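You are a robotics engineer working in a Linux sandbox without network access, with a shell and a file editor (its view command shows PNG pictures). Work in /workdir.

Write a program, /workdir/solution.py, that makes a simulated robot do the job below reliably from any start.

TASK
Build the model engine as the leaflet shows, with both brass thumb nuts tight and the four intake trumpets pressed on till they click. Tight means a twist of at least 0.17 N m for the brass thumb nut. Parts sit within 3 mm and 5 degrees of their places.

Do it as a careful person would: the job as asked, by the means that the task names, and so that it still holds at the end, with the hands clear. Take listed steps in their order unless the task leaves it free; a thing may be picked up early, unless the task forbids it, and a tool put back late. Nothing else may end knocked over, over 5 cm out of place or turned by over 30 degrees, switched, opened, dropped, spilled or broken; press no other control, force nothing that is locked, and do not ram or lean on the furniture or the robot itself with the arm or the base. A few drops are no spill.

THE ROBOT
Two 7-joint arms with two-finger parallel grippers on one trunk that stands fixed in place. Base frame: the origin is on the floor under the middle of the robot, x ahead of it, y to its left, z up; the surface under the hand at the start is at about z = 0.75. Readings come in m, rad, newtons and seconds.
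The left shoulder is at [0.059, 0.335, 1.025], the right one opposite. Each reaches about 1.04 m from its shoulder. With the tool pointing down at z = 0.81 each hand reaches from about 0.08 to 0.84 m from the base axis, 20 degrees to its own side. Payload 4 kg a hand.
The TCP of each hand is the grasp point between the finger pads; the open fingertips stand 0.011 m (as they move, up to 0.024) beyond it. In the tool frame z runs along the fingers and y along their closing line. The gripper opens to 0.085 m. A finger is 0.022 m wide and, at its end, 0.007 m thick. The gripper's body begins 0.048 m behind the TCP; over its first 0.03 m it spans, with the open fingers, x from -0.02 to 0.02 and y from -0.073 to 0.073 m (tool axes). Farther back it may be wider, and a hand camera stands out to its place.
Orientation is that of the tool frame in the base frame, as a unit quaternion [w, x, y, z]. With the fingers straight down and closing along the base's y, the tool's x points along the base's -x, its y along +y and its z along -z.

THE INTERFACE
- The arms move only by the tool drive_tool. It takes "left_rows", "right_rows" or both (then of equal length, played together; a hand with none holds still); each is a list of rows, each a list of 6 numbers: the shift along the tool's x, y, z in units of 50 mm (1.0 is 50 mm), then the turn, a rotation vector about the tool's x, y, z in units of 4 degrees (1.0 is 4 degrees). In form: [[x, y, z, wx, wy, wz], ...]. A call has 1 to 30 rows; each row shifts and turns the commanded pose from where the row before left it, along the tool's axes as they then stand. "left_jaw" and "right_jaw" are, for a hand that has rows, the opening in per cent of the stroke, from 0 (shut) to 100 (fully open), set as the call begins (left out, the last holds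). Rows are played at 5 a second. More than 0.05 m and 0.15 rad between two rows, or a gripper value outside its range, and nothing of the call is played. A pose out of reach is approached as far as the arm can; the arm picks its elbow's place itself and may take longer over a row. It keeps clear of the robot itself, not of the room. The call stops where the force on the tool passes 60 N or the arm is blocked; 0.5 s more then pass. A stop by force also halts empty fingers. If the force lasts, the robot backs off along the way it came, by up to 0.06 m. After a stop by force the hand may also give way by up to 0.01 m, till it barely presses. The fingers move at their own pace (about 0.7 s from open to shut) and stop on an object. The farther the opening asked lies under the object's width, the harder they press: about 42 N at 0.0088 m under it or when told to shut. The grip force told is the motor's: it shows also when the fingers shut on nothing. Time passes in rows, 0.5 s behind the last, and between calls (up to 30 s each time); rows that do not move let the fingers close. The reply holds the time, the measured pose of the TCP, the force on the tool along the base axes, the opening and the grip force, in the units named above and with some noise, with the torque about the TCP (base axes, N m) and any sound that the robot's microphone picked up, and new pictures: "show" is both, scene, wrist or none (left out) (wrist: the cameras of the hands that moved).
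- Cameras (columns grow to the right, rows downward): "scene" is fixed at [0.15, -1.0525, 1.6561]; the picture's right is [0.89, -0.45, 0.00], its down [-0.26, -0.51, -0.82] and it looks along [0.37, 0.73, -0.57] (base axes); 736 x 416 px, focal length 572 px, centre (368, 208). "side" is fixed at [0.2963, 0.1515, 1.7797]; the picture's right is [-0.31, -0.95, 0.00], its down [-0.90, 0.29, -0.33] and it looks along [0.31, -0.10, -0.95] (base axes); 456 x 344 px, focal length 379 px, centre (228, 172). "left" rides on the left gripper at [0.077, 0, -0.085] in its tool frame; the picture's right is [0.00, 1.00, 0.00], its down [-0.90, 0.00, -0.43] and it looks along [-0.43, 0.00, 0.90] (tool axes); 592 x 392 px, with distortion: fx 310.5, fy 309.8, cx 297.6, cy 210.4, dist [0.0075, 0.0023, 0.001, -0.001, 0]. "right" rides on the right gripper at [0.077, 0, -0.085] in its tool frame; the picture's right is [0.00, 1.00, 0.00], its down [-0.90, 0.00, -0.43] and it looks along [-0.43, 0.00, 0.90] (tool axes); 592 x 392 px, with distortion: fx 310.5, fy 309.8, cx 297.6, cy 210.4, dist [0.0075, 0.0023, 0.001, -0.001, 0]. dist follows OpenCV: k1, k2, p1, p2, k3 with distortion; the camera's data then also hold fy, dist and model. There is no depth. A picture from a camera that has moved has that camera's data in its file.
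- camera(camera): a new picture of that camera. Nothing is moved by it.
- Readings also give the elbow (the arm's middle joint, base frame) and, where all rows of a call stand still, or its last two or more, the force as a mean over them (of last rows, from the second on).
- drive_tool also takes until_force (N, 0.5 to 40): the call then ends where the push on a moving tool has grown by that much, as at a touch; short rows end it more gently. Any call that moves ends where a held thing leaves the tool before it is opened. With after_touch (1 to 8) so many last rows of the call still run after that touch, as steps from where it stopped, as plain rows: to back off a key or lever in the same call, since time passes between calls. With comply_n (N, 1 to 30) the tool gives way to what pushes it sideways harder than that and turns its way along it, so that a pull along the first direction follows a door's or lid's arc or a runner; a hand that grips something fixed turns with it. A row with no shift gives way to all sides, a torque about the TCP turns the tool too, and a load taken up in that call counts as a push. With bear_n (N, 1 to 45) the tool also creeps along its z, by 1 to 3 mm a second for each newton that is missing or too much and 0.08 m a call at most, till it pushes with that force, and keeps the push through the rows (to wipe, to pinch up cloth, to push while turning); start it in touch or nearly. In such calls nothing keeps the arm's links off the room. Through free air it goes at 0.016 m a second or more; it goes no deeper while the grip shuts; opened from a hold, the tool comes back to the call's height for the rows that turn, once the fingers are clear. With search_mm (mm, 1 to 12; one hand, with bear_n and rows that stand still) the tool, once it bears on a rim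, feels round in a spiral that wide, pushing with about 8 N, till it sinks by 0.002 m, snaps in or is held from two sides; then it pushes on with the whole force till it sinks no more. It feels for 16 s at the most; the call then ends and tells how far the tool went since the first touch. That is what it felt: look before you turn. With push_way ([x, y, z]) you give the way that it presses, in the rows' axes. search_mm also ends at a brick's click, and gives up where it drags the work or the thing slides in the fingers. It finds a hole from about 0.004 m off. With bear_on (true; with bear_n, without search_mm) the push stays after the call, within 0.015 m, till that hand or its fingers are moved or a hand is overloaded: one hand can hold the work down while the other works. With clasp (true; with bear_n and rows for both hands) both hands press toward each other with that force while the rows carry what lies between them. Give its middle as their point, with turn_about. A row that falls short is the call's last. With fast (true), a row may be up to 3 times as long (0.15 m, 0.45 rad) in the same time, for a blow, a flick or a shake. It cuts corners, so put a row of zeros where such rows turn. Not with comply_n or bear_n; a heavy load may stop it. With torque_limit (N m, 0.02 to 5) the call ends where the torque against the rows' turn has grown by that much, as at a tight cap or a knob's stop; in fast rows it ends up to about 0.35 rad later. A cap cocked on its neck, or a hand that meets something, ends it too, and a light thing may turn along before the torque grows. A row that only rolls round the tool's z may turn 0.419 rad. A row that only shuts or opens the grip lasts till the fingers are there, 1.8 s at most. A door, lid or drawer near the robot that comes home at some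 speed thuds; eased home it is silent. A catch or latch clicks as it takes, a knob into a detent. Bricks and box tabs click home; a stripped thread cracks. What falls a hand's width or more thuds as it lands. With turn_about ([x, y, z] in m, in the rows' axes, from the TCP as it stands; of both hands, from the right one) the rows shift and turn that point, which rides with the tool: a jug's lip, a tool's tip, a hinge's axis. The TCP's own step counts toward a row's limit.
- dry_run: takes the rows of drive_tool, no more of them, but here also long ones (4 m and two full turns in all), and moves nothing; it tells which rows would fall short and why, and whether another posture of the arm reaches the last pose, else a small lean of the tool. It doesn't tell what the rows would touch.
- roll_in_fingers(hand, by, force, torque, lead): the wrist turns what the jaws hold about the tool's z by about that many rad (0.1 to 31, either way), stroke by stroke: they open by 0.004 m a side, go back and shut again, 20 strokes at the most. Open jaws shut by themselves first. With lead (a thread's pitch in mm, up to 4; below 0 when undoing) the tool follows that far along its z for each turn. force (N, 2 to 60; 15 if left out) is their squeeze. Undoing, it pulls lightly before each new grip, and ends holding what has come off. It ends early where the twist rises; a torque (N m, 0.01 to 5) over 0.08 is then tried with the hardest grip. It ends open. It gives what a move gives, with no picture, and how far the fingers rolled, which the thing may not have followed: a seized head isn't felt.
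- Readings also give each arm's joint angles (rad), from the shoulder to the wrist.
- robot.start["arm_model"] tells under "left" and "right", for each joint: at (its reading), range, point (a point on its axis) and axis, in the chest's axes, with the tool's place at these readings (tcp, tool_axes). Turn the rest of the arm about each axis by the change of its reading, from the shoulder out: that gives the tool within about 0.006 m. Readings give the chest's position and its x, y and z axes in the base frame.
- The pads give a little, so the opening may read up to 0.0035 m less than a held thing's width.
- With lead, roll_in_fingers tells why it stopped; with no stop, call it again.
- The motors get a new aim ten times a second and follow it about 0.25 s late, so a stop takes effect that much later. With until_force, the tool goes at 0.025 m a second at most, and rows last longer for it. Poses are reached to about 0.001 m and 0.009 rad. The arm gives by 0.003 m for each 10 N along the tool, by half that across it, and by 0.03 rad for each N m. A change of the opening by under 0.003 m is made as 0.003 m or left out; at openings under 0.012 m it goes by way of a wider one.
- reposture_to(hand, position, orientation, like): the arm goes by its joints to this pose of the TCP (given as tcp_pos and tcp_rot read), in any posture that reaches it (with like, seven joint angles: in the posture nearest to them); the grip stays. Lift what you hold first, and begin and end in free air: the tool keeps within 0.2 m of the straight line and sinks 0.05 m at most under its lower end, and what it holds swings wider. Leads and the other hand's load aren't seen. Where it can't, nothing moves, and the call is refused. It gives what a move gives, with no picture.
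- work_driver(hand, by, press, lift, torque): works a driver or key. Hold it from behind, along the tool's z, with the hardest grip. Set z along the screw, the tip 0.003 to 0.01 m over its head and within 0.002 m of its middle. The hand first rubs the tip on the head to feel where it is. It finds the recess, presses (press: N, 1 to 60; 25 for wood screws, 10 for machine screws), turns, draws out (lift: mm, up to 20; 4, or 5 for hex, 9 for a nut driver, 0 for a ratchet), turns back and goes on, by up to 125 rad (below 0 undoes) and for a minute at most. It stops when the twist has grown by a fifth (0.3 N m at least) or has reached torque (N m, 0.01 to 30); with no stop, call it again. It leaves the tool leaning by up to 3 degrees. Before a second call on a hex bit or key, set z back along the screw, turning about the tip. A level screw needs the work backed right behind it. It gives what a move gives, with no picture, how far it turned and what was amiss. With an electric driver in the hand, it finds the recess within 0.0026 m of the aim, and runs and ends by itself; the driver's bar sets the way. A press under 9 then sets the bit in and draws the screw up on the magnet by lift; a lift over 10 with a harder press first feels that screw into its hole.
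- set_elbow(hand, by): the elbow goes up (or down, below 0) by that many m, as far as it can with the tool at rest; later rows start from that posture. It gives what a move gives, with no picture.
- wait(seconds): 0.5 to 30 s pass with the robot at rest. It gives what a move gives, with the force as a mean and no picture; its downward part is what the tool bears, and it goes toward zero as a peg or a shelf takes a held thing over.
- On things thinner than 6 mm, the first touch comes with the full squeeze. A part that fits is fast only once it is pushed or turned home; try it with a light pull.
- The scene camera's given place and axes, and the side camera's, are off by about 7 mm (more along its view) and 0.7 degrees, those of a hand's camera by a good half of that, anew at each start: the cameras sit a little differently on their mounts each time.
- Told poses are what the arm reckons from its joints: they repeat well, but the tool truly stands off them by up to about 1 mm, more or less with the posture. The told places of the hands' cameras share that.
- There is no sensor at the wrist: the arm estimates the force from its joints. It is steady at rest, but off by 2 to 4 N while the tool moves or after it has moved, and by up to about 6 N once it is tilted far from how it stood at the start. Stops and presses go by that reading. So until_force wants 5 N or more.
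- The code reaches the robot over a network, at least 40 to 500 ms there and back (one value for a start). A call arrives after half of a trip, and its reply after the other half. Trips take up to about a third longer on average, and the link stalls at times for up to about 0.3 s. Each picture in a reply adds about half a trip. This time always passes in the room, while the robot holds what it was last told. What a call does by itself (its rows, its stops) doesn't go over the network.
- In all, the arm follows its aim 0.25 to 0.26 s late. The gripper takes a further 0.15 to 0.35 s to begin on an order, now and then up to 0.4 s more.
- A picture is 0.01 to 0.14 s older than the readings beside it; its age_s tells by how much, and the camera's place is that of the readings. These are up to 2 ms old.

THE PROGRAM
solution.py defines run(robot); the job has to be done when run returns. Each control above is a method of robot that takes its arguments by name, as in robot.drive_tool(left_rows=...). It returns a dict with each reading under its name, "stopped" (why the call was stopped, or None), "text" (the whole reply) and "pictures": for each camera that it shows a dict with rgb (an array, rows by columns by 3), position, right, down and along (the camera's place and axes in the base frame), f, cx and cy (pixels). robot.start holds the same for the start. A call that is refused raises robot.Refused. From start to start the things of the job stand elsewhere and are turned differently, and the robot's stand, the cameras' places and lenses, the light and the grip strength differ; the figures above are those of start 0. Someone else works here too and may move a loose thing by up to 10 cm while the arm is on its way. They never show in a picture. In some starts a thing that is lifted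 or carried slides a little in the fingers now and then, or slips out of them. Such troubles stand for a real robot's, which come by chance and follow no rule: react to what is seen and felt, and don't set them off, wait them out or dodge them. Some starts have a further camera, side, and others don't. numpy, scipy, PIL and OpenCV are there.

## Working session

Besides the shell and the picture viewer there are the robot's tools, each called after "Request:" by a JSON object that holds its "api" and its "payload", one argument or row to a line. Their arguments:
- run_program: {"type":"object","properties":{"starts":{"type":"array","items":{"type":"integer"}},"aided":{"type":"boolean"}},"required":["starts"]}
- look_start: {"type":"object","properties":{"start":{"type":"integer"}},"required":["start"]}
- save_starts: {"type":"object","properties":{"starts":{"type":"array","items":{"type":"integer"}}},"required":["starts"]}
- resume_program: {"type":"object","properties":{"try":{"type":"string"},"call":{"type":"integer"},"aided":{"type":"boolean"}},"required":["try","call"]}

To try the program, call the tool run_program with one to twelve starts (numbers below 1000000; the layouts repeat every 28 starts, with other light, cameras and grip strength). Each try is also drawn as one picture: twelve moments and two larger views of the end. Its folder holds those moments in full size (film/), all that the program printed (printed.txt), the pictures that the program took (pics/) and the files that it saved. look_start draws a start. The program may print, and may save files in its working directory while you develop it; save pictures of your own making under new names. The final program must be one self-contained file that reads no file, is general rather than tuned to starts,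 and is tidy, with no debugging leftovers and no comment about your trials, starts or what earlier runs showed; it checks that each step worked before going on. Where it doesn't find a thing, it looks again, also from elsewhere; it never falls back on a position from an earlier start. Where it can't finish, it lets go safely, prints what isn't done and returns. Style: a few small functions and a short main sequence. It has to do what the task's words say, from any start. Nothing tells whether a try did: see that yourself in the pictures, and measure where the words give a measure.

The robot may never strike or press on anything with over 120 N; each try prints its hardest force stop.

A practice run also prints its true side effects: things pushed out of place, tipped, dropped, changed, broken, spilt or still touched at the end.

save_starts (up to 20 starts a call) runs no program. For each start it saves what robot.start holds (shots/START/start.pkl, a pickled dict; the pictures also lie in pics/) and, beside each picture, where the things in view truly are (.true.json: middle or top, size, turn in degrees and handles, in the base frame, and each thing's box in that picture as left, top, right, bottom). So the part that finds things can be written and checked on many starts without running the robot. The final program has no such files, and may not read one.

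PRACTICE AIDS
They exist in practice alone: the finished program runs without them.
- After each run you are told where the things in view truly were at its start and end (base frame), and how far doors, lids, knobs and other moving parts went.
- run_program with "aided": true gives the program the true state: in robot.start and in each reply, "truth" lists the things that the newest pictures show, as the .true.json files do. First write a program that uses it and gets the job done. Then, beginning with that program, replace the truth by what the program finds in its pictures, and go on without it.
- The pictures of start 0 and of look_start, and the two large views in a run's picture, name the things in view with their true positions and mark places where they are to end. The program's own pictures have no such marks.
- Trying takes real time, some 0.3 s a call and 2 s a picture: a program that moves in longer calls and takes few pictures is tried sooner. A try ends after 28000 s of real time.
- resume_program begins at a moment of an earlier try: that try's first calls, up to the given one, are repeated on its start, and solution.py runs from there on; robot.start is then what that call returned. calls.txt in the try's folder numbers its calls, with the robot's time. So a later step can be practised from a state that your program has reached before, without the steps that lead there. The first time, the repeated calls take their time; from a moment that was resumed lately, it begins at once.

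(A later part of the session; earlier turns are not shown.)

Request:
{"api": "run_program", "payload": {
  "starts": [116115,452259,315222,840185,547124,679833]
}}

```text
start 116115: the program ran to its end; ended at 1392 s after 508 calls; force stops 0; side effects: none; picture: runs/044_start116115/film.png
truly, at the start (base frame, m): engine crankcase middle [0.573, 0.014, 0.82], turned -94.0 degrees; crankshaft middle [0.731, 0.029, 0.775], turned -86.0 degrees; cylinder block middle [0.541, 0.213, 0.77], turned 96.0 degrees; cylinder liner middle [0.608, 0.294, 0.764], turned -4.0 degrees; cylinder liner middle [0.437, 0.124, 0.764], turned -70.0 degrees; cylinder liner middle [0.608, 0.167, 0.764], turned -37.0 degrees; cylinder liner middle [0.46, 0.044, 0.764], turned -80.0 degrees; cylinder head middle [0.6, -0.219, 0.767], turned -72.0 degrees; camshaft middle [0.667, -0.037, 0.756], turned 90.0 degrees; cam cover middle [0.748, 0.247, 0.762], turned 93.0 degrees; brass thumb nut middle [0.747, -0.1, 0.757], turned -49.0 degrees; brass thumb nut middle [0.698, -0.12, 0.757], turned 6.0 degrees; intake trumpet middle [0.823, -0.303, 0.76], turned 29.0 degrees; intake trumpet middle [0.756, -0.175, 0.76], turned 114.0 degrees; intake trumpet middle [0.451, -0.044, 0.76], turned 77.0 degrees; intake trumpet middle [0.765, -0.267, 0.76], turned 9.0 degrees
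truly, at the end (base frame, m): engine crankcase middle [0.574, 0.014, 0.82], turned -94.0 degrees; crankshaft middle [0.574, 0.013, 0.789], turned -94.0 degrees; cylinder block middle [0.574, 0.014, 0.814], turned 87.0 degrees; cylinder liner middle [0.576, 0.056, 0.82], turned -44.0 degrees; cylinder liner middle [0.572, -0.027, 0.82], turned -109.0 degrees; cylinder liner middle [0.575, 0.028, 0.82], turned -76.0 degrees; cylinder liner middle [0.573, 0.0, 0.82], turned -104.0 degrees; cylinder head middle [0.563, 0.015, 0.85], turned -93.0 degrees; camshaft middle [0.574, 0.014, 0.864], turned 87.0 degrees; cam cover middle [0.574, 0.014, 0.866], turned 87.0 degrees; brass thumb nut middle [0.559, -0.053, 0.885], turned 18.0 degrees; brass thumb nut middle [0.588, 0.081, 0.885], turned -34.0 degrees; intake trumpet middle [0.542, -0.026, 0.875], turned 40.0 degrees; intake trumpet middle [0.546, 0.03, 0.875], turned -155.0 degrees; intake trumpet middle [0.547, 0.058, 0.875], turned 162.0 degrees; intake trumpet middle [0.544, 0.002, 0.875], turned 42.0 degrees
Trouble: the cylinder liner slipped out of the fingers
The engine is built.

start 452259: the program ran to its end; ended at 1141 s after 399 calls; force stops 0; side effects: none; picture: runs/044_start452259/film.png
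truly, at the start (base frame, m): engine crankcase middle [0.595, 0.07, 0.82], turned -90.0 degrees; crankshaft middle [0.742, -0.039, 0.773], turned -94.0 degrees; cylinder block middle [0.588, 0.31, 0.77], turned -85.0 degrees; cylinder liner middle [0.46, 0.23, 0.764], turned -41.0 degrees; cylinder liner middle [0.684, 0.294, 0.764], turned 137.0 degrees; cylinder liner middle [0.436, 0.157, 0.764], turned 114.0 degrees; cylinder liner middle [0.583, -0.076, 0.764], turned 180.0 degrees; cylinder head middle [0.563, -0.194, 0.767], turned -91.0 degrees; camshaft middle [0.508, 0.076, 0.757], turned 69.0 degrees; cam cover middle [0.76, 0.292, 0.762], turned -93.0 degrees; brass thumb nut middle [0.455, -0.09, 0.757], turned 167.0 degrees; brass thumb nut middle [0.636, -0.253, 0.757], turned 67.0 degrees; intake trumpet middle [0.635, -0.069, 0.771], turned -90.0 degrees; intake trumpet middle [0.424, 0.093, 0.76], turned 139.0 degrees; intake trumpet middle [0.646, -0.16, 0.76], turned 48.0 degrees; intake trumpet middle [0.711, -0.167, 0.76], turned 13.0 degrees
truly, at the end (base frame, m): engine crankcase middle [0.595, 0.07, 0.82], turned -90.0 degrees; crankshaft middle [0.595, 0.07, 0.789], turned -90.0 degrees; cylinder block middle [0.594, 0.07, 0.814], turned -90.0 degrees; cylinder liner middle [0.595, 0.112, 0.82], turned -52.0 degrees; cylinder liner middle [0.595, 0.084, 0.82], turned 141.0 degrees; cylinder liner middle [0.594, 0.028, 0.82], turned -150.0 degrees; cylinder head middle [0.585, 0.07, 0.85], turned -90.0 degrees; camshaft middle [0.595, 0.07, 0.864], turned 90.0 degrees; cam cover middle [0.595, 0.07, 0.866], turned -90.0 degrees; brass thumb nut middle [0.605, 0.138, 0.885], turned 162.0 degrees; brass thumb nut middle [0.585, 0.002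, 0.885], turned 68.0 degrees; intake trumpet middle [0.566, 0.112, 0.875], turned -61.0 degrees; intake trumpet middle [0.566, 0.084, 0.875], turned 151.0 degrees; intake trumpet middle [0.566, 0.028, 0.875], turned 43.0 degrees; intake trumpet middle [0.566, 0.056, 0.875], turned -133.0 degrees; racing seat middle [0.52, 0.53, 0.766], turned -90.0 degrees
The engine is built.

start 315222: the program ran to its end; ended at 1383 s after 486 calls; force stops 0; side effects: none; picture: runs/044_start315222/film.png
truly, at the start (base frame, m): engine crankcase middle [0.52, -0.099, 0.82], turned 151.0 degrees; crankshaft middle [0.722, -0.099, 0.775], turned -106.0 degrees; cylinder block middle [0.593, 0.174, 0.77], turned -98.0 degrees; cylinder liner middle [0.527, 0.038, 0.764], turned 127.0 degrees; cylinder liner middle [0.788, 0.222, 0.764], turned -165.0 degrees; cylinder liner middle [0.613, 0.062, 0.764], turned 157.0 degrees; cylinder liner middle [0.466, 0.084, 0.764], turned 140.0 degrees; cylinder head middle [0.465, -0.307, 0.767], turned -98.0 degrees; camshaft middle [0.686, -0.088, 0.769], turned -106.0 degrees; cam cover middle [0.689, 0.154, 0.762], turned -75.0 degrees; brass thumb nut middle [0.861, -0.338, 0.757], turned 10.0 degrees; brass thumb nut middle [0.684, -0.36, 0.757], turned -30.0 degrees; intake trumpet middle [0.729, -0.298, 0.76], turned 74.0 degrees; intake trumpet middle [0.549, -0.227, 0.76], turned -67.0 degrees; intake trumpet middle [0.602, -0.328, 0.76], turned 76.0 degrees; intake trumpet middle [0.629, -0.237, 0.76], turned 178.0 degrees
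truly, at the end (base frame, m): engine crankcase middle [0.52, -0.099, 0.82], turned 151.0 degrees; crankshaft middle [0.521, -0.099, 0.789], turned 151.0 degrees; cylinder block middle [0.521, -0.099, 0.814], turned -29.0 degrees; cylinder liner middle [0.533, -0.107, 0.82], turned 161.0 degrees; cylinder liner middle [0.484, -0.079, 0.82], turned -165.0 degrees; cylinder liner middle [0.508, -0.093, 0.82], turned -167.0 degrees; cylinder liner middle [0.557, -0.12, 0.82], turned 159.0 degrees; cylinder head middle [0.526, -0.09, 0.85], turned 151.0 degrees; camshaft middle [0.521, -0.099, 0.864], turned -29.0 degrees; cam cover middle [0.521, -0.099, 0.866], turned -29.0 degrees; brass thumb nut middle [0.466, -0.057, 0.885], turned 70.0 degrees; brass thumb nut middle [0.575, -0.141, 0.885], turned -27.0 degrees; intake trumpet middle [0.498, -0.054, 0.875], turned 76.0 degrees; intake trumpet middle [0.572, -0.095, 0.875], turned -56.0 degrees; intake trumpet middle [0.547, -0.081, 0.875], turned -121.0 degrees; intake trumpet middle [0.523, -0.067, 0.875], turned -13.0 degrees
Trouble: the fingers did not find the cylinder liner
Trouble: the thumb nut slipped out of the fingers
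Trouble: the intake trumpet slipped out of the fingers
The engine is built.

start 840185: the program ran to its end; ended at 1248 s after 472 calls; force stops 0; side effects: none; picture: runs/044_start840185/film.png
truly, at the start (base frame, m): engine crankcase middle [0.656, 0.037, 0.82], turned -85.0 degrees; crankshaft middle [0.787, 0.02, 0.775], turned -90.0 degrees; cylinder block middle [0.529, 0.255, 0.77], turned -106.0 degrees; cylinder liner middle [0.735, 0.25, 0.764], turned 129.0 degrees; cylinder liner middle [0.555, 0.065, 0.764], turned -105.0 degrees; cylinder liner middle [0.504, 0.128, 0.764], turned 78.0 degrees; cylinder liner middle [0.678, 0.229, 0.764], turned 11.0 degrees; cylinder head middle [0.554, -0.179, 0.767], turned -76.0 degrees; camshaft middle [0.736, 0.071, 0.763], turned 90.0 degrees; cam cover middle [0.814, 0.319, 0.762], turned -175.0 degrees; brass thumb nut middle [0.649, -0.286, 0.757], turned -104.0 degrees; brass thumb nut middle [0.774, -0.178, 0.757], turned 62.0 degrees; intake trumpet middle [0.744, -0.298, 0.76], turned 46.0 degrees; intake trumpet middle [0.775, -0.109, 0.76], turned 78.0 degrees; intake trumpet middle [0.521, -0.022, 0.76], turned 114.0 degrees; intake trumpet middle [0.678, -0.221, 0.76], turned 72.0 degrees
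truly, at the end (base frame, m): engine crankcase middle [0.655, 0.037, 0.82], turned -85.0 degrees; crankshaft middle [0.656, 0.036, 0.789], turned -85.0 degrees; cylinder block middle [0.656, 0.037, 0.814], turned -85.0 degrees; cylinder liner middle [0.659, -0.005, 0.82], turned 111.0 degrees; cylinder liner middle [0.657, 0.023, 0.82], turned -85.0 degrees; cylinder liner middle [0.652, 0.079, 0.82], turned 91.0 degrees; cylinder liner middle [0.654, 0.051, 0.82], turned -8.0 degrees; cylinder head middle [0.645, 0.036, 0.85], turned -85.0 degrees; camshaft middle [0.655, 0.037, 0.864], turned 95.0 degrees; cam cover middle [0.656, 0.037, 0.866], turned 95.0 degrees; brass thumb nut middle [0.659, 0.105, 0.885], turned -73.0 degrees; brass thumb nut middle [0.651, -0.032, 0.885], turned 79.0 degrees; intake trumpet middle [0.628, 0.021, 0.875], turned 155.0 degrees; intake trumpet middle [0.63, -0.007, 0.875], turned -144.0 degrees; intake trumpet middle [0.623, 0.076, 0.875], turned 141.0 degrees; intake trumpet middle [0.625, 0.048, 0.875], turned 156.0 degrees
The engine is built.

start 547124: the program ran to its end; ended at 1122 s after 442 calls; force stops 0; side effects: none; picture: runs/044_start547124/film.png
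truly, at the start (base frame, m): engine crankcase middle [0.595, 0.02, 0.82], turned -90.0 degrees; crankshaft middle [0.747, 0.014, 0.775], turned -88.0 degrees; cylinder block middle [0.476, 0.217, 0.77], turned -149.0 degrees; cylinder liner middle [0.543, 0.353, 0.764], turned -98.0 degrees; cylinder liner middle [0.484, -0.003, 0.764], turned -175.0 degrees; cylinder liner middle [0.784, 0.369, 0.764], turned 103.0 degrees; cylinder liner middle [0.762, 0.155, 0.764], turned 2.0 degrees; cylinder head middle [0.48, -0.226, 0.767], turned 176.0 degrees; camshaft middle [0.714, -0.109, 0.757], turned -179.0 degrees; cam cover middle [0.706, 0.23, 0.762], turned -84.0 degrees; brass thumb nut middle [0.814, -0.307, 0.757], turned 58.0 degrees; brass thumb nut middle [0.715, -0.213, 0.757], turned 47.0 degrees; intake trumpet middle [0.585, -0.132, 0.76], turned 132.0 degrees; intake trumpet middle [0.425, 0.023, 0.76], turned 39.0 degrees; intake trumpet middle [0.701, -0.312, 0.76], turned -100.0 degrees; intake trumpet middle [0.65, -0.157, 0.76], turned -3.0 degrees
truly, at the end (base frame, m): engine crankcase middle [0.595, 0.02, 0.82], turned -90.0 degrees; crankshaft middle [0.595, 0.02, 0.789], turned -90.0 degrees; cylinder block middle [0.594, 0.021, 0.814], turned -90.0 degrees; cylinder liner middle [0.595, 0.063, 0.82], turned -134.0 degrees; cylinder liner middle [0.594, 0.035, 0.82], turned -168.0 degrees; cylinder liner middle [0.594, 0.007, 0.82], turned 44.0 degrees; cylinder liner middle [0.594, -0.021, 0.82], turned -78.0 degrees; cylinder head middle [0.584, 0.021, 0.85], turned -90.0 degrees; camshaft middle [0.594, 0.021, 0.864], turned -90.0 degrees; cam cover middle [0.594, 0.02, 0.866], turned -90.0 degrees; brass thumb nut middle [0.584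, -0.048, 0.885], turned 156.0 degrees; brass thumb nut middle [0.605, 0.088, 0.885], turned 60.0 degrees; intake trumpet middle [0.565, -0.021, 0.875], turned -135.0 degrees; intake trumpet middle [0.565, 0.063, 0.875], turned 41.0 degrees; intake trumpet middle [0.565, 0.007, 0.875], turned 175.0 degrees; intake trumpet middle [0.565, 0.035, 0.875], turned 29.0 degrees
The engine is built.

start 679833: the program ran to its end; ended at 1162 s after 409 calls; force stops 0; side effects: none; picture: runs/044_start679833/film.png
truly, at the start (base frame, m): engine crankcase middle [0.615, -0.068, 0.82], turned -87.0 degrees; crankshaft middle [0.744, -0.077, 0.775], turned -87.0 degrees; cylinder block middle [0.588, 0.142, 0.77], turned -89.0 degrees; cylinder liner middle [0.372, 0.02, 0.764], turned 150.0 degrees; cylinder liner middle [0.646, 0.085, 0.764], turned 131.0 degrees; cylinder liner middle [0.68, -0.225, 0.764], turned 120.0 degrees; cylinder liner middle [0.654, 0.169, 0.764], turned 28.0 degrees; cylinder head middle [0.484, -0.261, 0.767], turned 112.0 degrees; camshaft middle [0.501, -0.111, 0.757], turned -67.0 degrees; cam cover middle [0.797, 0.183, 0.762], turned -178.0 degrees; brass thumb nut middle [0.697, -0.416, 0.757], turned -168.0 degrees; brass thumb nut middle [0.68, -0.357, 0.757], turned -163.0 degrees; intake trumpet middle [0.639, -0.304, 0.76], turned -79.0 degrees; intake trumpet middle [0.612, -0.394, 0.76], turned -163.0 degrees; intake trumpet middle [0.733, -0.357, 0.76], turned -165.0 degrees; intake trumpet middle [0.746, -0.28, 0.76], turned 30.0 degrees
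truly, at the end (base frame, m): engine crankcase middle [0.615, -0.069, 0.82], turned -87.0 degrees; crankshaft middle [0.615, -0.068, 0.789], turned -87.0 degrees; cylinder block middle [0.615, -0.069, 0.814], turned -87.0 degrees; cylinder liner middle [0.613, -0.027, 0.82], turned 138.0 degrees; cylinder liner middle [0.617, -0.111, 0.82], turned 142.0 degrees; cylinder liner middle [0.614, -0.055, 0.82], turned 122.0 degrees; cylinder liner middle [0.615, -0.083, 0.82], turned 39.0 degrees; cylinder head middle [0.605, -0.069, 0.85], turned -87.0 degrees; camshaft middle [0.615, -0.069, 0.864], turned -87.0 degrees; cam cover middle [0.615, -0.069, 0.866], turned 93.0 degrees; brass thumb nut middle [0.622, 0.0, 0.885], turned -153.0 degrees; brass thumb nut middle [0.609, -0.137, 0.885], turned -160.0 degrees; intake trumpet middle [0.587, -0.084, 0.875], turned -148.0 degrees; intake trumpet middle [0.585, -0.056, 0.875], turned -159.0 degrees; intake trumpet middle [0.584, -0.028, 0.875], turned -175.0 degrees; intake trumpet middle [0.588, -0.112, 0.875], turned 45.0 degrees
The engine is built.
```

```bash
cd /workdir/dev; python - <<'E'
import cv2, numpy as np, glob
fs=sorted(f for f in glob.glob('/workdir/runs/044_start452259/pics/*.png'))
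fs=[f for f in fs if int(f.split('/')[-1][:3])>10]
print(len(fs),[f.split('/')[-1][:-4] for f in fs[:40]])
ims=[]
for f in fs[8:32]:
    im=cv2.resize(cv2.imread(f),None,fx=.5,fy=.5,interpolation=cv2.INTER_AREA); cv2.putText(im,f.split('/')[-1][:-4],(4,14),0,.5,(0,255,0),1); ims.append(im)
cv2.imwrite('/workdir/view/a.png', np.vstack([np.hstack(ims[i:i+6]) for i in range(0,24,6)]))
E
```

```text
82 ['014_right', '032_right', '034_right', '037_right', '043_right', '048_left', '055_left', '060_left', '063_left', '068_left', '071_left', '079_left', '081_left', '086_left', '093_left', '100_left', '103_left', '107_left', '110_left', '114_left', '117_left', '121_left', '124_left', '131_left', '135_right', '141_right', '144_right', '153_right', '155_right', '162_right', '165_right', '174_right', '177_left', '184_left', '187_left', '196_left', '198_left', '204_left', '208_left', '216_left']
```

View /workdir/view/a.png

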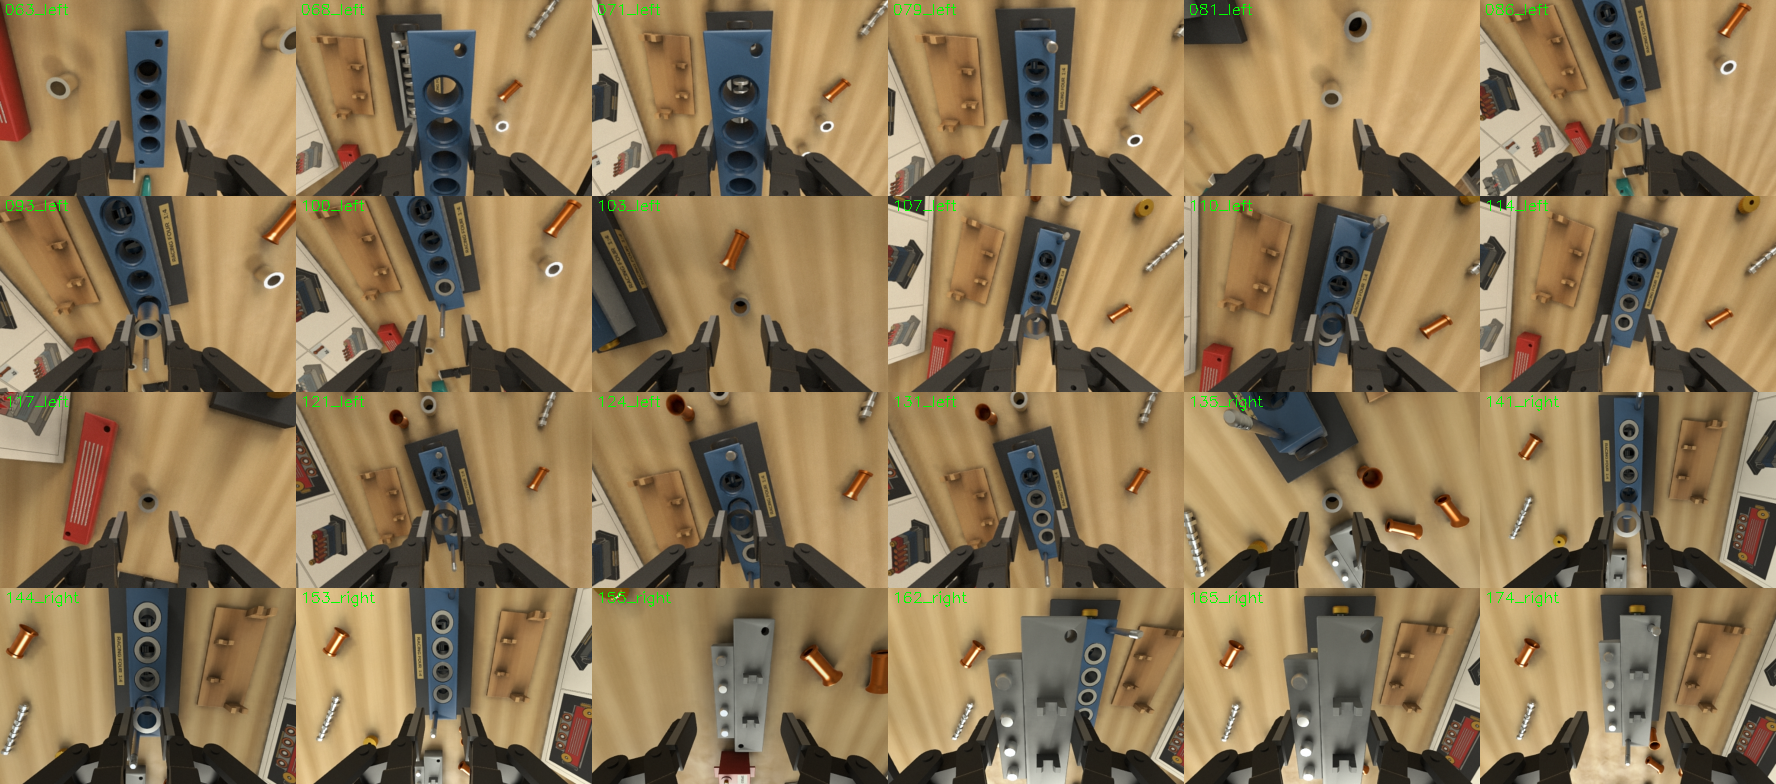

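View /workdir/runs/044_start452259/film.png

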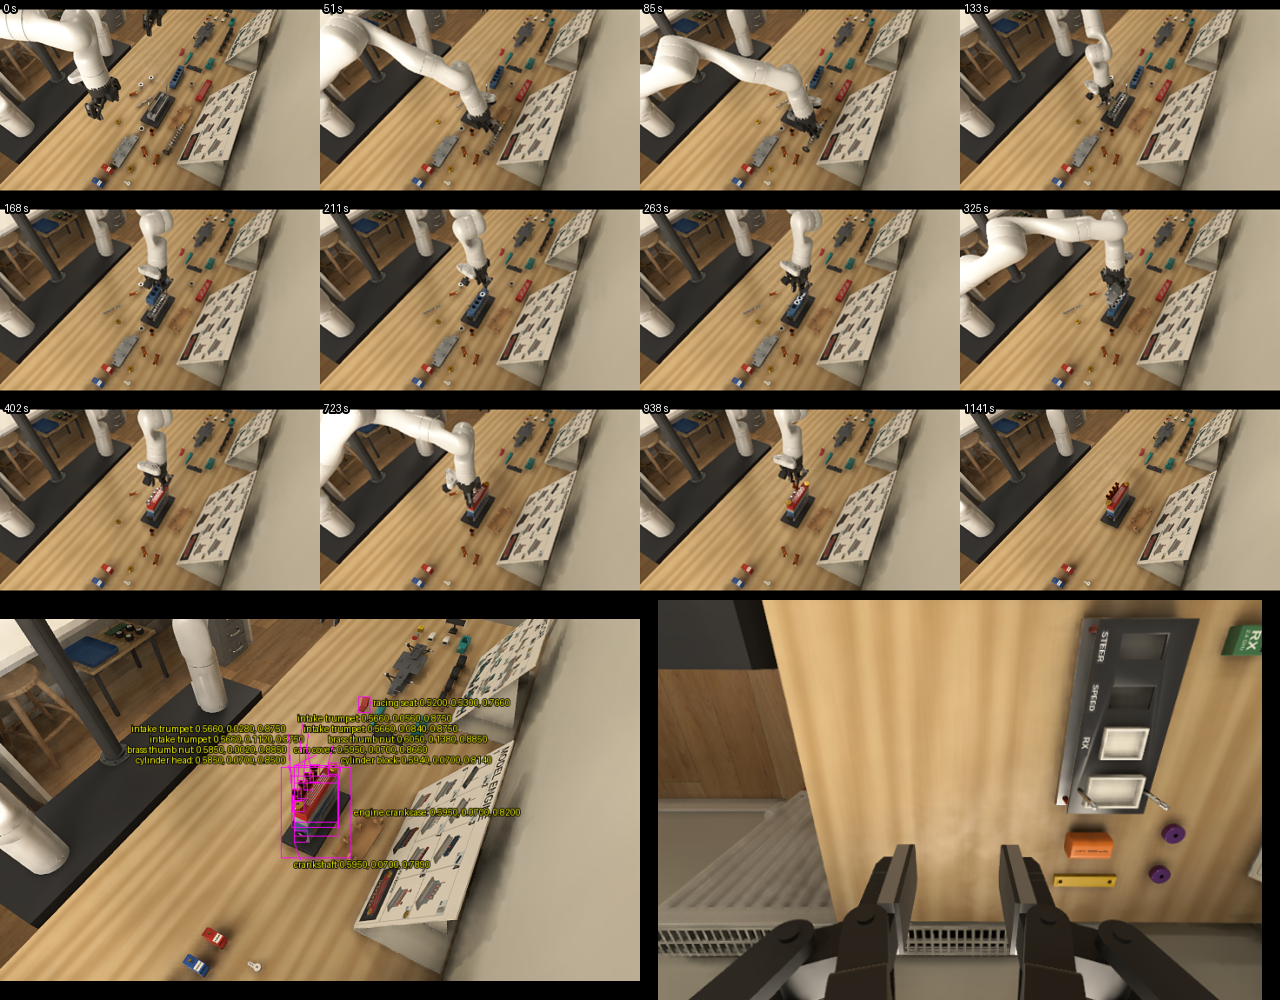

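Request:
{"api": "run_program", "payload": {
  "starts": [426442,82424,214012,103792,397739,925259]
}}

```text
start 426442: the program ran to its end; ended at 1259 s after 450 calls; force stops 0; side effects: none; picture: runs/045_start426442/film.png
truly, at the start (base frame, m): engine crankcase middle [0.474, 0.011, 0.82], turned -124.0 degrees; crankshaft middle [0.724, 0.002, 0.775], turned -98.0 degrees; cylinder block middle [0.633, 0.319, 0.77], turned 178.0 degrees; cylinder liner middle [0.528, 0.239, 0.764], turned 142.0 degrees; cylinder liner middle [0.47, 0.205, 0.764], turned -16.0 degrees; cylinder liner middle [0.818, 0.28, 0.764], turned 30.0 degrees; cylinder liner middle [0.57, 0.151, 0.764], turned 82.0 degrees; cylinder head middle [0.582, -0.206, 0.767], turned -86.0 degrees; camshaft middle [0.687, 0.008, 0.769], turned -98.0 degrees; cam cover middle [0.67, 0.237, 0.762], turned 168.0 degrees; brass thumb nut middle [0.505, -0.152, 0.757], turned -102.0 degrees; brass thumb nut middle [0.37, -0.15, 0.757], turned -129.0 degrees; intake trumpet middle [0.68, -0.252, 0.76], turned 162.0 degrees; intake trumpet middle [0.694, -0.127, 0.76], turned -51.0 degrees; intake trumpet middle [0.719, -0.315, 0.76], turned 81.0 degrees; intake trumpet middle [0.621, 0.073, 0.76], turned -20.0 degrees
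truly, at the end (base frame, m): engine crankcase middle [0.474, 0.011, 0.82], turned -124.0 degrees; crankshaft middle [0.474, 0.011, 0.789], turned -124.0 degrees; cylinder block middle [0.474, 0.011, 0.814], turned 56.0 degrees; cylinder liner middle [0.482, 0.023, 0.82], turned 100.0 degrees; cylinder liner middle [0.498, 0.046, 0.82], turned -37.0 degrees; cylinder liner middle [0.451, -0.024, 0.82], turned -50.0 degrees; cylinder liner middle [0.467, -0.001, 0.82], turned 70.0 degrees; cylinder head middle [0.465, 0.017, 0.85], turned -124.0 degrees; camshaft middle [0.474, 0.011, 0.864], turned -124.0 degrees; cam cover middle [0.473, 0.012, 0.866], turned 56.0 degrees; brass thumb nut middle [0.52, 0.062, 0.885], turned -109.0 degrees; brass thumb nut middle [0.427, -0.039, 0.885], turned -121.0 degrees; intake trumpet middle [0.442, 0.016, 0.875], turned -94.0 degrees; intake trumpet middle [0.426, -0.007, 0.875], turned 135.0 degrees; intake trumpet middle [0.458, 0.039, 0.875], turned 116.0 degrees; intake trumpet middle [0.473, 0.062, 0.875], turned -19.0 degrees
Trouble: the thumb nut is not where it was
Trouble: the thumb nut slipped out of the fingers
The engine is built.

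start 82424: the program ran to its end; ended at 1104 s after 427 calls; force stops 0; side effects: none; picture: runs/045_start82424/film.png
truly, at the start (base frame, m): engine crankcase middle [0.51, -0.142, 0.82], turned 4.0 degrees; crankshaft middle [0.71, -0.082, 0.775], turned -90.0 degrees; cylinder block middle [0.47, 0.115, 0.77], turned 122.0 degrees; cylinder liner middle [0.64, 0.118, 0.764], turned -49.0 degrees; cylinder liner middle [0.741, 0.132, 0.764], turned 5.0 degrees; cylinder liner middle [0.651, 0.048, 0.764], turned -106.0 degrees; cylinder liner middle [0.652, -0.202, 0.764], turned -13.0 degrees; cylinder head middle [0.46, -0.298, 0.767], turned -162.0 degrees; camshaft middle [0.642, -0.116, 0.756], turned 88.0 degrees; cam cover middle [0.761, 0.218, 0.762], turned 12.0 degrees; brass thumb nut middle [0.688, -0.336, 0.757], turned 83.0 degrees; brass thumb nut middle [0.694, -0.256, 0.757], turned -35.0 degrees; intake trumpet middle [0.749, -0.253, 0.76], turned 160.0 degrees; intake trumpet middle [0.851, -0.338, 0.76], turned -100.0 degrees; intake trumpet middle [0.712, -0.423, 0.76], turned 129.0 degrees; intake trumpet middle [0.599, -0.304, 0.76], turned 98.0 degrees
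truly, at the end (base frame, m): engine crankcase middle [0.51, -0.142, 0.82], turned 4.0 degrees; crankshaft middle [0.511, -0.142, 0.789], turned 4.0 degrees; cylinder block middle [0.51, -0.142, 0.814], turned 4.0 degrees; cylinder liner middle [0.495, -0.143, 0.82], turned -126.0 degrees; cylinder liner middle [0.551, -0.139, 0.82], turned 44.0 degrees; cylinder liner middle [0.524, -0.141, 0.82], turned -148.0 degrees; cylinder liner middle [0.468, -0.145, 0.82], turned 18.0 degrees; cylinder head middle [0.51, -0.152, 0.85], turned 4.0 degrees; camshaft middle [0.51, -0.142, 0.864], turned 4.0 degrees; cam cover middle [0.509, -0.142, 0.866], turned 4.0 degrees; brass thumb nut middle [0.441, -0.136, 0.885], turned 71.0 degrees; brass thumb nut middle [0.578, -0.147, 0.885], turned -44.0 degrees; intake trumpet middle [0.525, -0.17, 0.875], turned 78.0 degrees; intake trumpet middle [0.553, -0.168, 0.875], turned 93.0 degrees; intake trumpet middle [0.469, -0.173, 0.875], turned -160.0 degrees; intake trumpet middle [0.497, -0.171, 0.875], turned 124.0 degrees
The engine is built.

start 214012: the program ran to its end; ended at 1225 s after 422 calls; force stops 0; side effects: none; picture: runs/045_start214012/film.png
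truly, at the start (base frame, m): engine crankcase middle [0.434, 0.175, 0.82], turned -82.0 degrees; crankshaft middle [0.726, -0.002, 0.775], turned -86.0 degrees; cylinder block middle [0.61, 0.035, 0.77], turned -92.0 degrees; cylinder liner middle [0.72, 0.34, 0.764], turned -1.0 degrees; cylinder liner middle [0.537, -0.009, 0.764], turned 115.0 degrees; cylinder liner middle [0.543, 0.046, 0.764], turned 119.0 degrees; cylinder liner middle [0.619, 0.241, 0.764], turned 148.0 degrees; cylinder head middle [0.598, -0.181, 0.767], turned -79.0 degrees; camshaft middle [0.684, -0.1, 0.759], turned -100.0 degrees; cam cover middle [0.694, 0.187, 0.762], turned -99.0 degrees; brass thumb nut middle [0.513, -0.088, 0.757], turned 67.0 degrees; brass thumb nut middle [0.632, -0.302, 0.757], turned -112.0 degrees; intake trumpet middle [0.739, -0.247, 0.76], turned -63.0 degrees; intake trumpet middle [0.484, -0.323, 0.76], turned -48.0 degrees; intake trumpet middle [0.422, -0.199, 0.76], turned -24.0 degrees; intake trumpet middle [0.743, -0.159, 0.76], turned -167.0 degrees
truly, at the end (base frame, m): engine crankcase middle [0.434, 0.175, 0.82], turned -83.0 degrees; crankshaft middle [0.434, 0.174, 0.789], turned -83.0 degrees; cylinder block middle [0.434, 0.175, 0.814], turned -83.0 degrees; cylinder liner middle [0.44, 0.133, 0.82], turned -37.0 degrees; cylinder liner middle [0.436, 0.161, 0.82], turned 116.0 degrees; cylinder liner middle [0.429, 0.217, 0.82], turned 125.0 degrees; cylinder liner middle [0.433, 0.189, 0.82], turned 151.0 degrees; cylinder head middle [0.424, 0.174, 0.85], turned -82.0 degrees; camshaft middle [0.435, 0.174, 0.864], turned -82.0 degrees; cam cover middle [0.434, 0.175, 0.866], turned -83.0 degrees; brass thumb nut middle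 [0.435, 0.244, 0.885], turned 67.0 degrees; brass thumb nut middle [0.433, 0.106, 0.885], turned -106.0 degrees; intake trumpet middle [0.411, 0.13, 0.875], turned 52.0 degrees; intake trumpet middle [0.404, 0.185, 0.875], turned -11.0 degrees; intake trumpet middle [0.408, 0.157, 0.875], turned -11.0 degrees; intake trumpet middle [0.4, 0.213, 0.875], turned 156.0 degrees
The engine is built.

start 103792: the program ran to its end; ended at 1170 s after 454 calls; force stops 0; side effects: none; picture: runs/045_start103792/film.png
truly, at the start (base frame, m): engine crankcase middle [0.595, 0.051, 0.82], turned -90.0 degrees; crankshaft middle [0.76, 0.08, 0.775], turned -87.0 degrees; cylinder block middle [0.604, 0.268, 0.77], turned 75.0 degrees; cylinder liner middle [0.441, 0.228, 0.764], turned -148.0 degrees; cylinder liner middle [0.491, 0.299, 0.764], turned -139.0 degrees; cylinder liner middle [0.445, 0.411, 0.764], turned 175.0 degrees; cylinder liner middle [0.471, 0.058, 0.764], turned 34.0 degrees; cylinder head middle [0.566, -0.153, 0.767], turned -88.0 degrees; camshaft middle [0.66, -0.202, 0.757], turned -126.0 degrees; cam cover middle [0.712, 0.32, 0.762], turned -112.0 degrees; brass thumb nut middle [0.724, -0.098, 0.757], turned -177.0 degrees; brass thumb nut middle [0.749, -0.046, 0.757], turned 143.0 degrees; intake trumpet middle [0.466, -0.042, 0.76], turned 94.0 degrees; intake trumpet middle [0.401, -0.175, 0.76], turned -111.0 degrees; intake trumpet middle [0.65, -0.098, 0.76], turned -101.0 degrees; intake trumpet middle [0.494, -0.092, 0.76], turned 72.0 degrees
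truly, at the end (base frame, m): engine crankcase middle [0.595, 0.051, 0.82], turned -90.0 degrees; crankshaft middle [0.595, 0.05, 0.789], turned -90.0 degrees; cylinder block middle [0.595, 0.051, 0.814], turned 90.0 degrees; cylinder liner middle [0.595, 0.065, 0.82], turned -166.0 degrees; cylinder liner middle [0.596, 0.093, 0.82], turned 137.0 degrees; cylinder liner middle [0.595, 0.009, 0.82], turned 39.0 degrees; cylinder head middle [0.585, 0.051, 0.85], turned -90.0 degrees; camshaft middle [0.595, 0.051, 0.864], turned -90.0 degrees; cam cover middle [0.595, 0.051, 0.866], turned -90.0 degrees; brass thumb nut middle [0.605, 0.119, 0.885], turned -166.0 degrees; brass thumb nut middle [0.584, -0.017, 0.885], turned 161.0 degrees; intake trumpet middle [0.566, 0.065, 0.875], turned 152.0 degrees; intake trumpet middle [0.566, 0.093, 0.875], turned -30.0 degrees; intake trumpet middle [0.566, 0.009, 0.875], turned -1.0 degrees; intake trumpet middle [0.566, 0.037, 0.875], turned 153.0 degrees; racing seat middle [0.52, 0.53, 0.766], turned -90.0 degrees
The engine is built.

start 397739: the program ran to its end; ended at 1138 s after 467 calls; force stops 0; side effects: none; picture: runs/045_start397739/film.png
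truly, at the start (base frame, m): engine crankcase middle [0.573, 0.014, 0.82], turned -94.0 degrees; crankshaft middle [0.731, 0.029, 0.775], turned -86.0 degrees; cylinder block middle [0.541, 0.213, 0.77], turned 96.0 degrees; cylinder liner middle [0.608, 0.294, 0.764], turned -4.0 degrees; cylinder liner middle [0.437, 0.124, 0.764], turned -70.0 degrees; cylinder liner middle [0.608, 0.167, 0.764], turned -37.0 degrees; cylinder liner middle [0.46, 0.044, 0.764], turned -80.0 degrees; cylinder head middle [0.6, -0.219, 0.767], turned -72.0 degrees; camshaft middle [0.667, -0.037, 0.756], turned 90.0 degrees; cam cover middle [0.748, 0.247, 0.762], turned 93.0 degrees; brass thumb nut middle [0.747, -0.1, 0.757], turned -49.0 degrees; brass thumb nut middle [0.698, -0.12, 0.757], turned 6.0 degrees; intake trumpet middle [0.823, -0.303, 0.76], turned 29.0 degrees; intake trumpet middle [0.756, -0.175, 0.76], turned 114.0 degrees; intake trumpet middle [0.451, -0.044, 0.76], turned 77.0 degrees; intake trumpet middle [0.765, -0.267, 0.76], turned 9.0 degrees
truly, at the end (base frame, m): engine crankcase middle [0.573, 0.014, 0.82], turned -94.0 degrees; crankshaft middle [0.573, 0.014, 0.789], turned -94.0 degrees; cylinder block middle [0.574, 0.014, 0.814], turned 87.0 degrees; cylinder liner middle [0.573, 0.0, 0.82], turned -49.0 degrees; cylinder liner middle [0.576, 0.056, 0.82], turned -78.0 degrees; cylinder liner middle [0.571, -0.028, 0.82], turned -76.0 degrees; cylinder liner middle [0.574, 0.028, 0.82], turned -78.0 degrees; cylinder head middle [0.563, 0.015, 0.85], turned -94.0 degrees; camshaft middle [0.574, 0.015, 0.864], turned 86.0 degrees; cam cover middle [0.574, 0.014, 0.866], turned 86.0 degrees; brass thumb nut middle [0.559, -0.053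, 0.885], turned 17.0 degrees; brass thumb nut middle [0.588, 0.081, 0.885], turned -31.0 degrees; intake trumpet middle [0.542, -0.026, 0.875], turned 39.0 degrees; intake trumpet middle [0.546, 0.03, 0.875], turned -155.0 degrees; intake trumpet middle [0.547, 0.058, 0.875], turned 131.0 degrees; intake trumpet middle [0.544, 0.002, 0.875], turned 44.0 degrees
The engine is built.

start 925259: the program ran to its end; ended at 1231 s after 487 calls; force stops 0; side effects: none; picture: runs/045_start925259/film.png
truly, at the start (base frame, m): engine crankcase middle [0.573, 0.014, 0.82], turned -94.0 degrees; crankshaft middle [0.731, 0.029, 0.775], turned -86.0 degrees; cylinder block middle [0.541, 0.213, 0.77], turned 96.0 degrees; cylinder liner middle [0.608, 0.294, 0.764], turned -4.0 degrees; cylinder liner middle [0.437, 0.124, 0.764], turned -70.0 degrees; cylinder liner middle [0.608, 0.167, 0.764], turned -37.0 degrees; cylinder liner middle [0.46, 0.044, 0.764], turned -80.0 degrees; cylinder head middle [0.6, -0.219, 0.767], turned -72.0 degrees; camshaft middle [0.667, -0.037, 0.756], turned 90.0 degrees; cam cover middle [0.748, 0.247, 0.762], turned 93.0 degrees; brass thumb nut middle [0.747, -0.1, 0.757], turned -49.0 degrees; brass thumb nut middle [0.698, -0.12, 0.757], turned 6.0 degrees; intake trumpet middle [0.823, -0.303, 0.76], turned 29.0 degrees; intake trumpet middle [0.756, -0.175, 0.76], turned 114.0 degrees; intake trumpet middle [0.451, -0.044, 0.76], turned 77.0 degrees; intake trumpet middle [0.765, -0.267, 0.76], turned 9.0 degrees
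truly, at the end (base frame, m): engine crankcase middle [0.574, 0.014, 0.82], turned -94.0 degrees; crankshaft middle [0.574, 0.013, 0.789], turned -94.0 degrees; cylinder block middle [0.574, 0.014, 0.814], turned 86.0 degrees; cylinder liner middle [0.573, 0.0, 0.82], turned -42.0 degrees; cylinder liner middle [0.577, 0.056, 0.82], turned -82.0 degrees; cylinder liner middle [0.571, -0.028, 0.82], turned -76.0 degrees; cylinder liner middle [0.575, 0.028, 0.82], turned -76.0 degrees; cylinder head middle [0.564, 0.015, 0.85], turned -94.0 degrees; camshaft middle [0.574, 0.014, 0.864], turned 86.0 degrees; cam cover middle [0.574, 0.014, 0.866], turned 86.0 degrees; brass thumb nut middle [0.559, -0.053, 0.885], turned 8.0 degrees; brass thumb nut middle [0.588, 0.081, 0.885], turned -34.0 degrees; intake trumpet middle [0.542, -0.026, 0.875], turned 42.0 degrees; intake trumpet middle [0.546, 0.03, 0.875], turned -155.0 degrees; intake trumpet middle [0.548, 0.058, 0.875], turned 131.0 degrees; intake trumpet middle [0.544, 0.002, 0.875], turned 49.0 degrees
Trouble: the fingers did not find the cylinder liner
The engine is built.
```

```bash
cd /workdir/dev; ls -d ../runs/*start22* ../runs/*start50* ../runs/*start78* ../runs/*start106* ../runs/*start134* 2>/dev/null; python - <<'E'
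import cv2, numpy as np, glob
ims=[]
for d in sorted(glob.glob('/workdir/runs/04[45]_start*')):
    fs=sorted(glob.glob(d+'/pics/*.png')); im=cv2.imread(fs[-1])[:, 100:492]; cv2.putText(im,d.split('start')[1],(4,18),0,.6,(0,255,0),2); ims.append(im)
cv2.imwrite('/workdir/view/a.png', np.vstack([np.hstack(ims[i:i+4]) for i in range(0,12,4)]))
fs=[f for f in sorted(glob.glob('/workdir/runs/045_start103792/pics/*.png')) if 90<int(f.split('/')[-1][:3])<200][:18]
ims=[]
for f in fs:
    im=cv2.resize(cv2.imread(f),None,fx=.5,fy=.5,interpolation=cv2.INTER_AREA); cv2.putText(im,f.split('/')[-1][:-4],(4,14),0,.5,(0,255,0),1); ims.append(im)
ims+=[0*ims[0]]*(18-len(ims))
cv2.imwrite('/workdir/view/b.png', np.vstack([np.hstack(ims[i:i+6]) for i in range(0,18,6)]))
E
```

```text
../runs/023_start50
../runs/024_start50
../runs/025_start50
../runs/026_start50
../runs/027_start50
../runs/028_start50
../runs/029_start50
```

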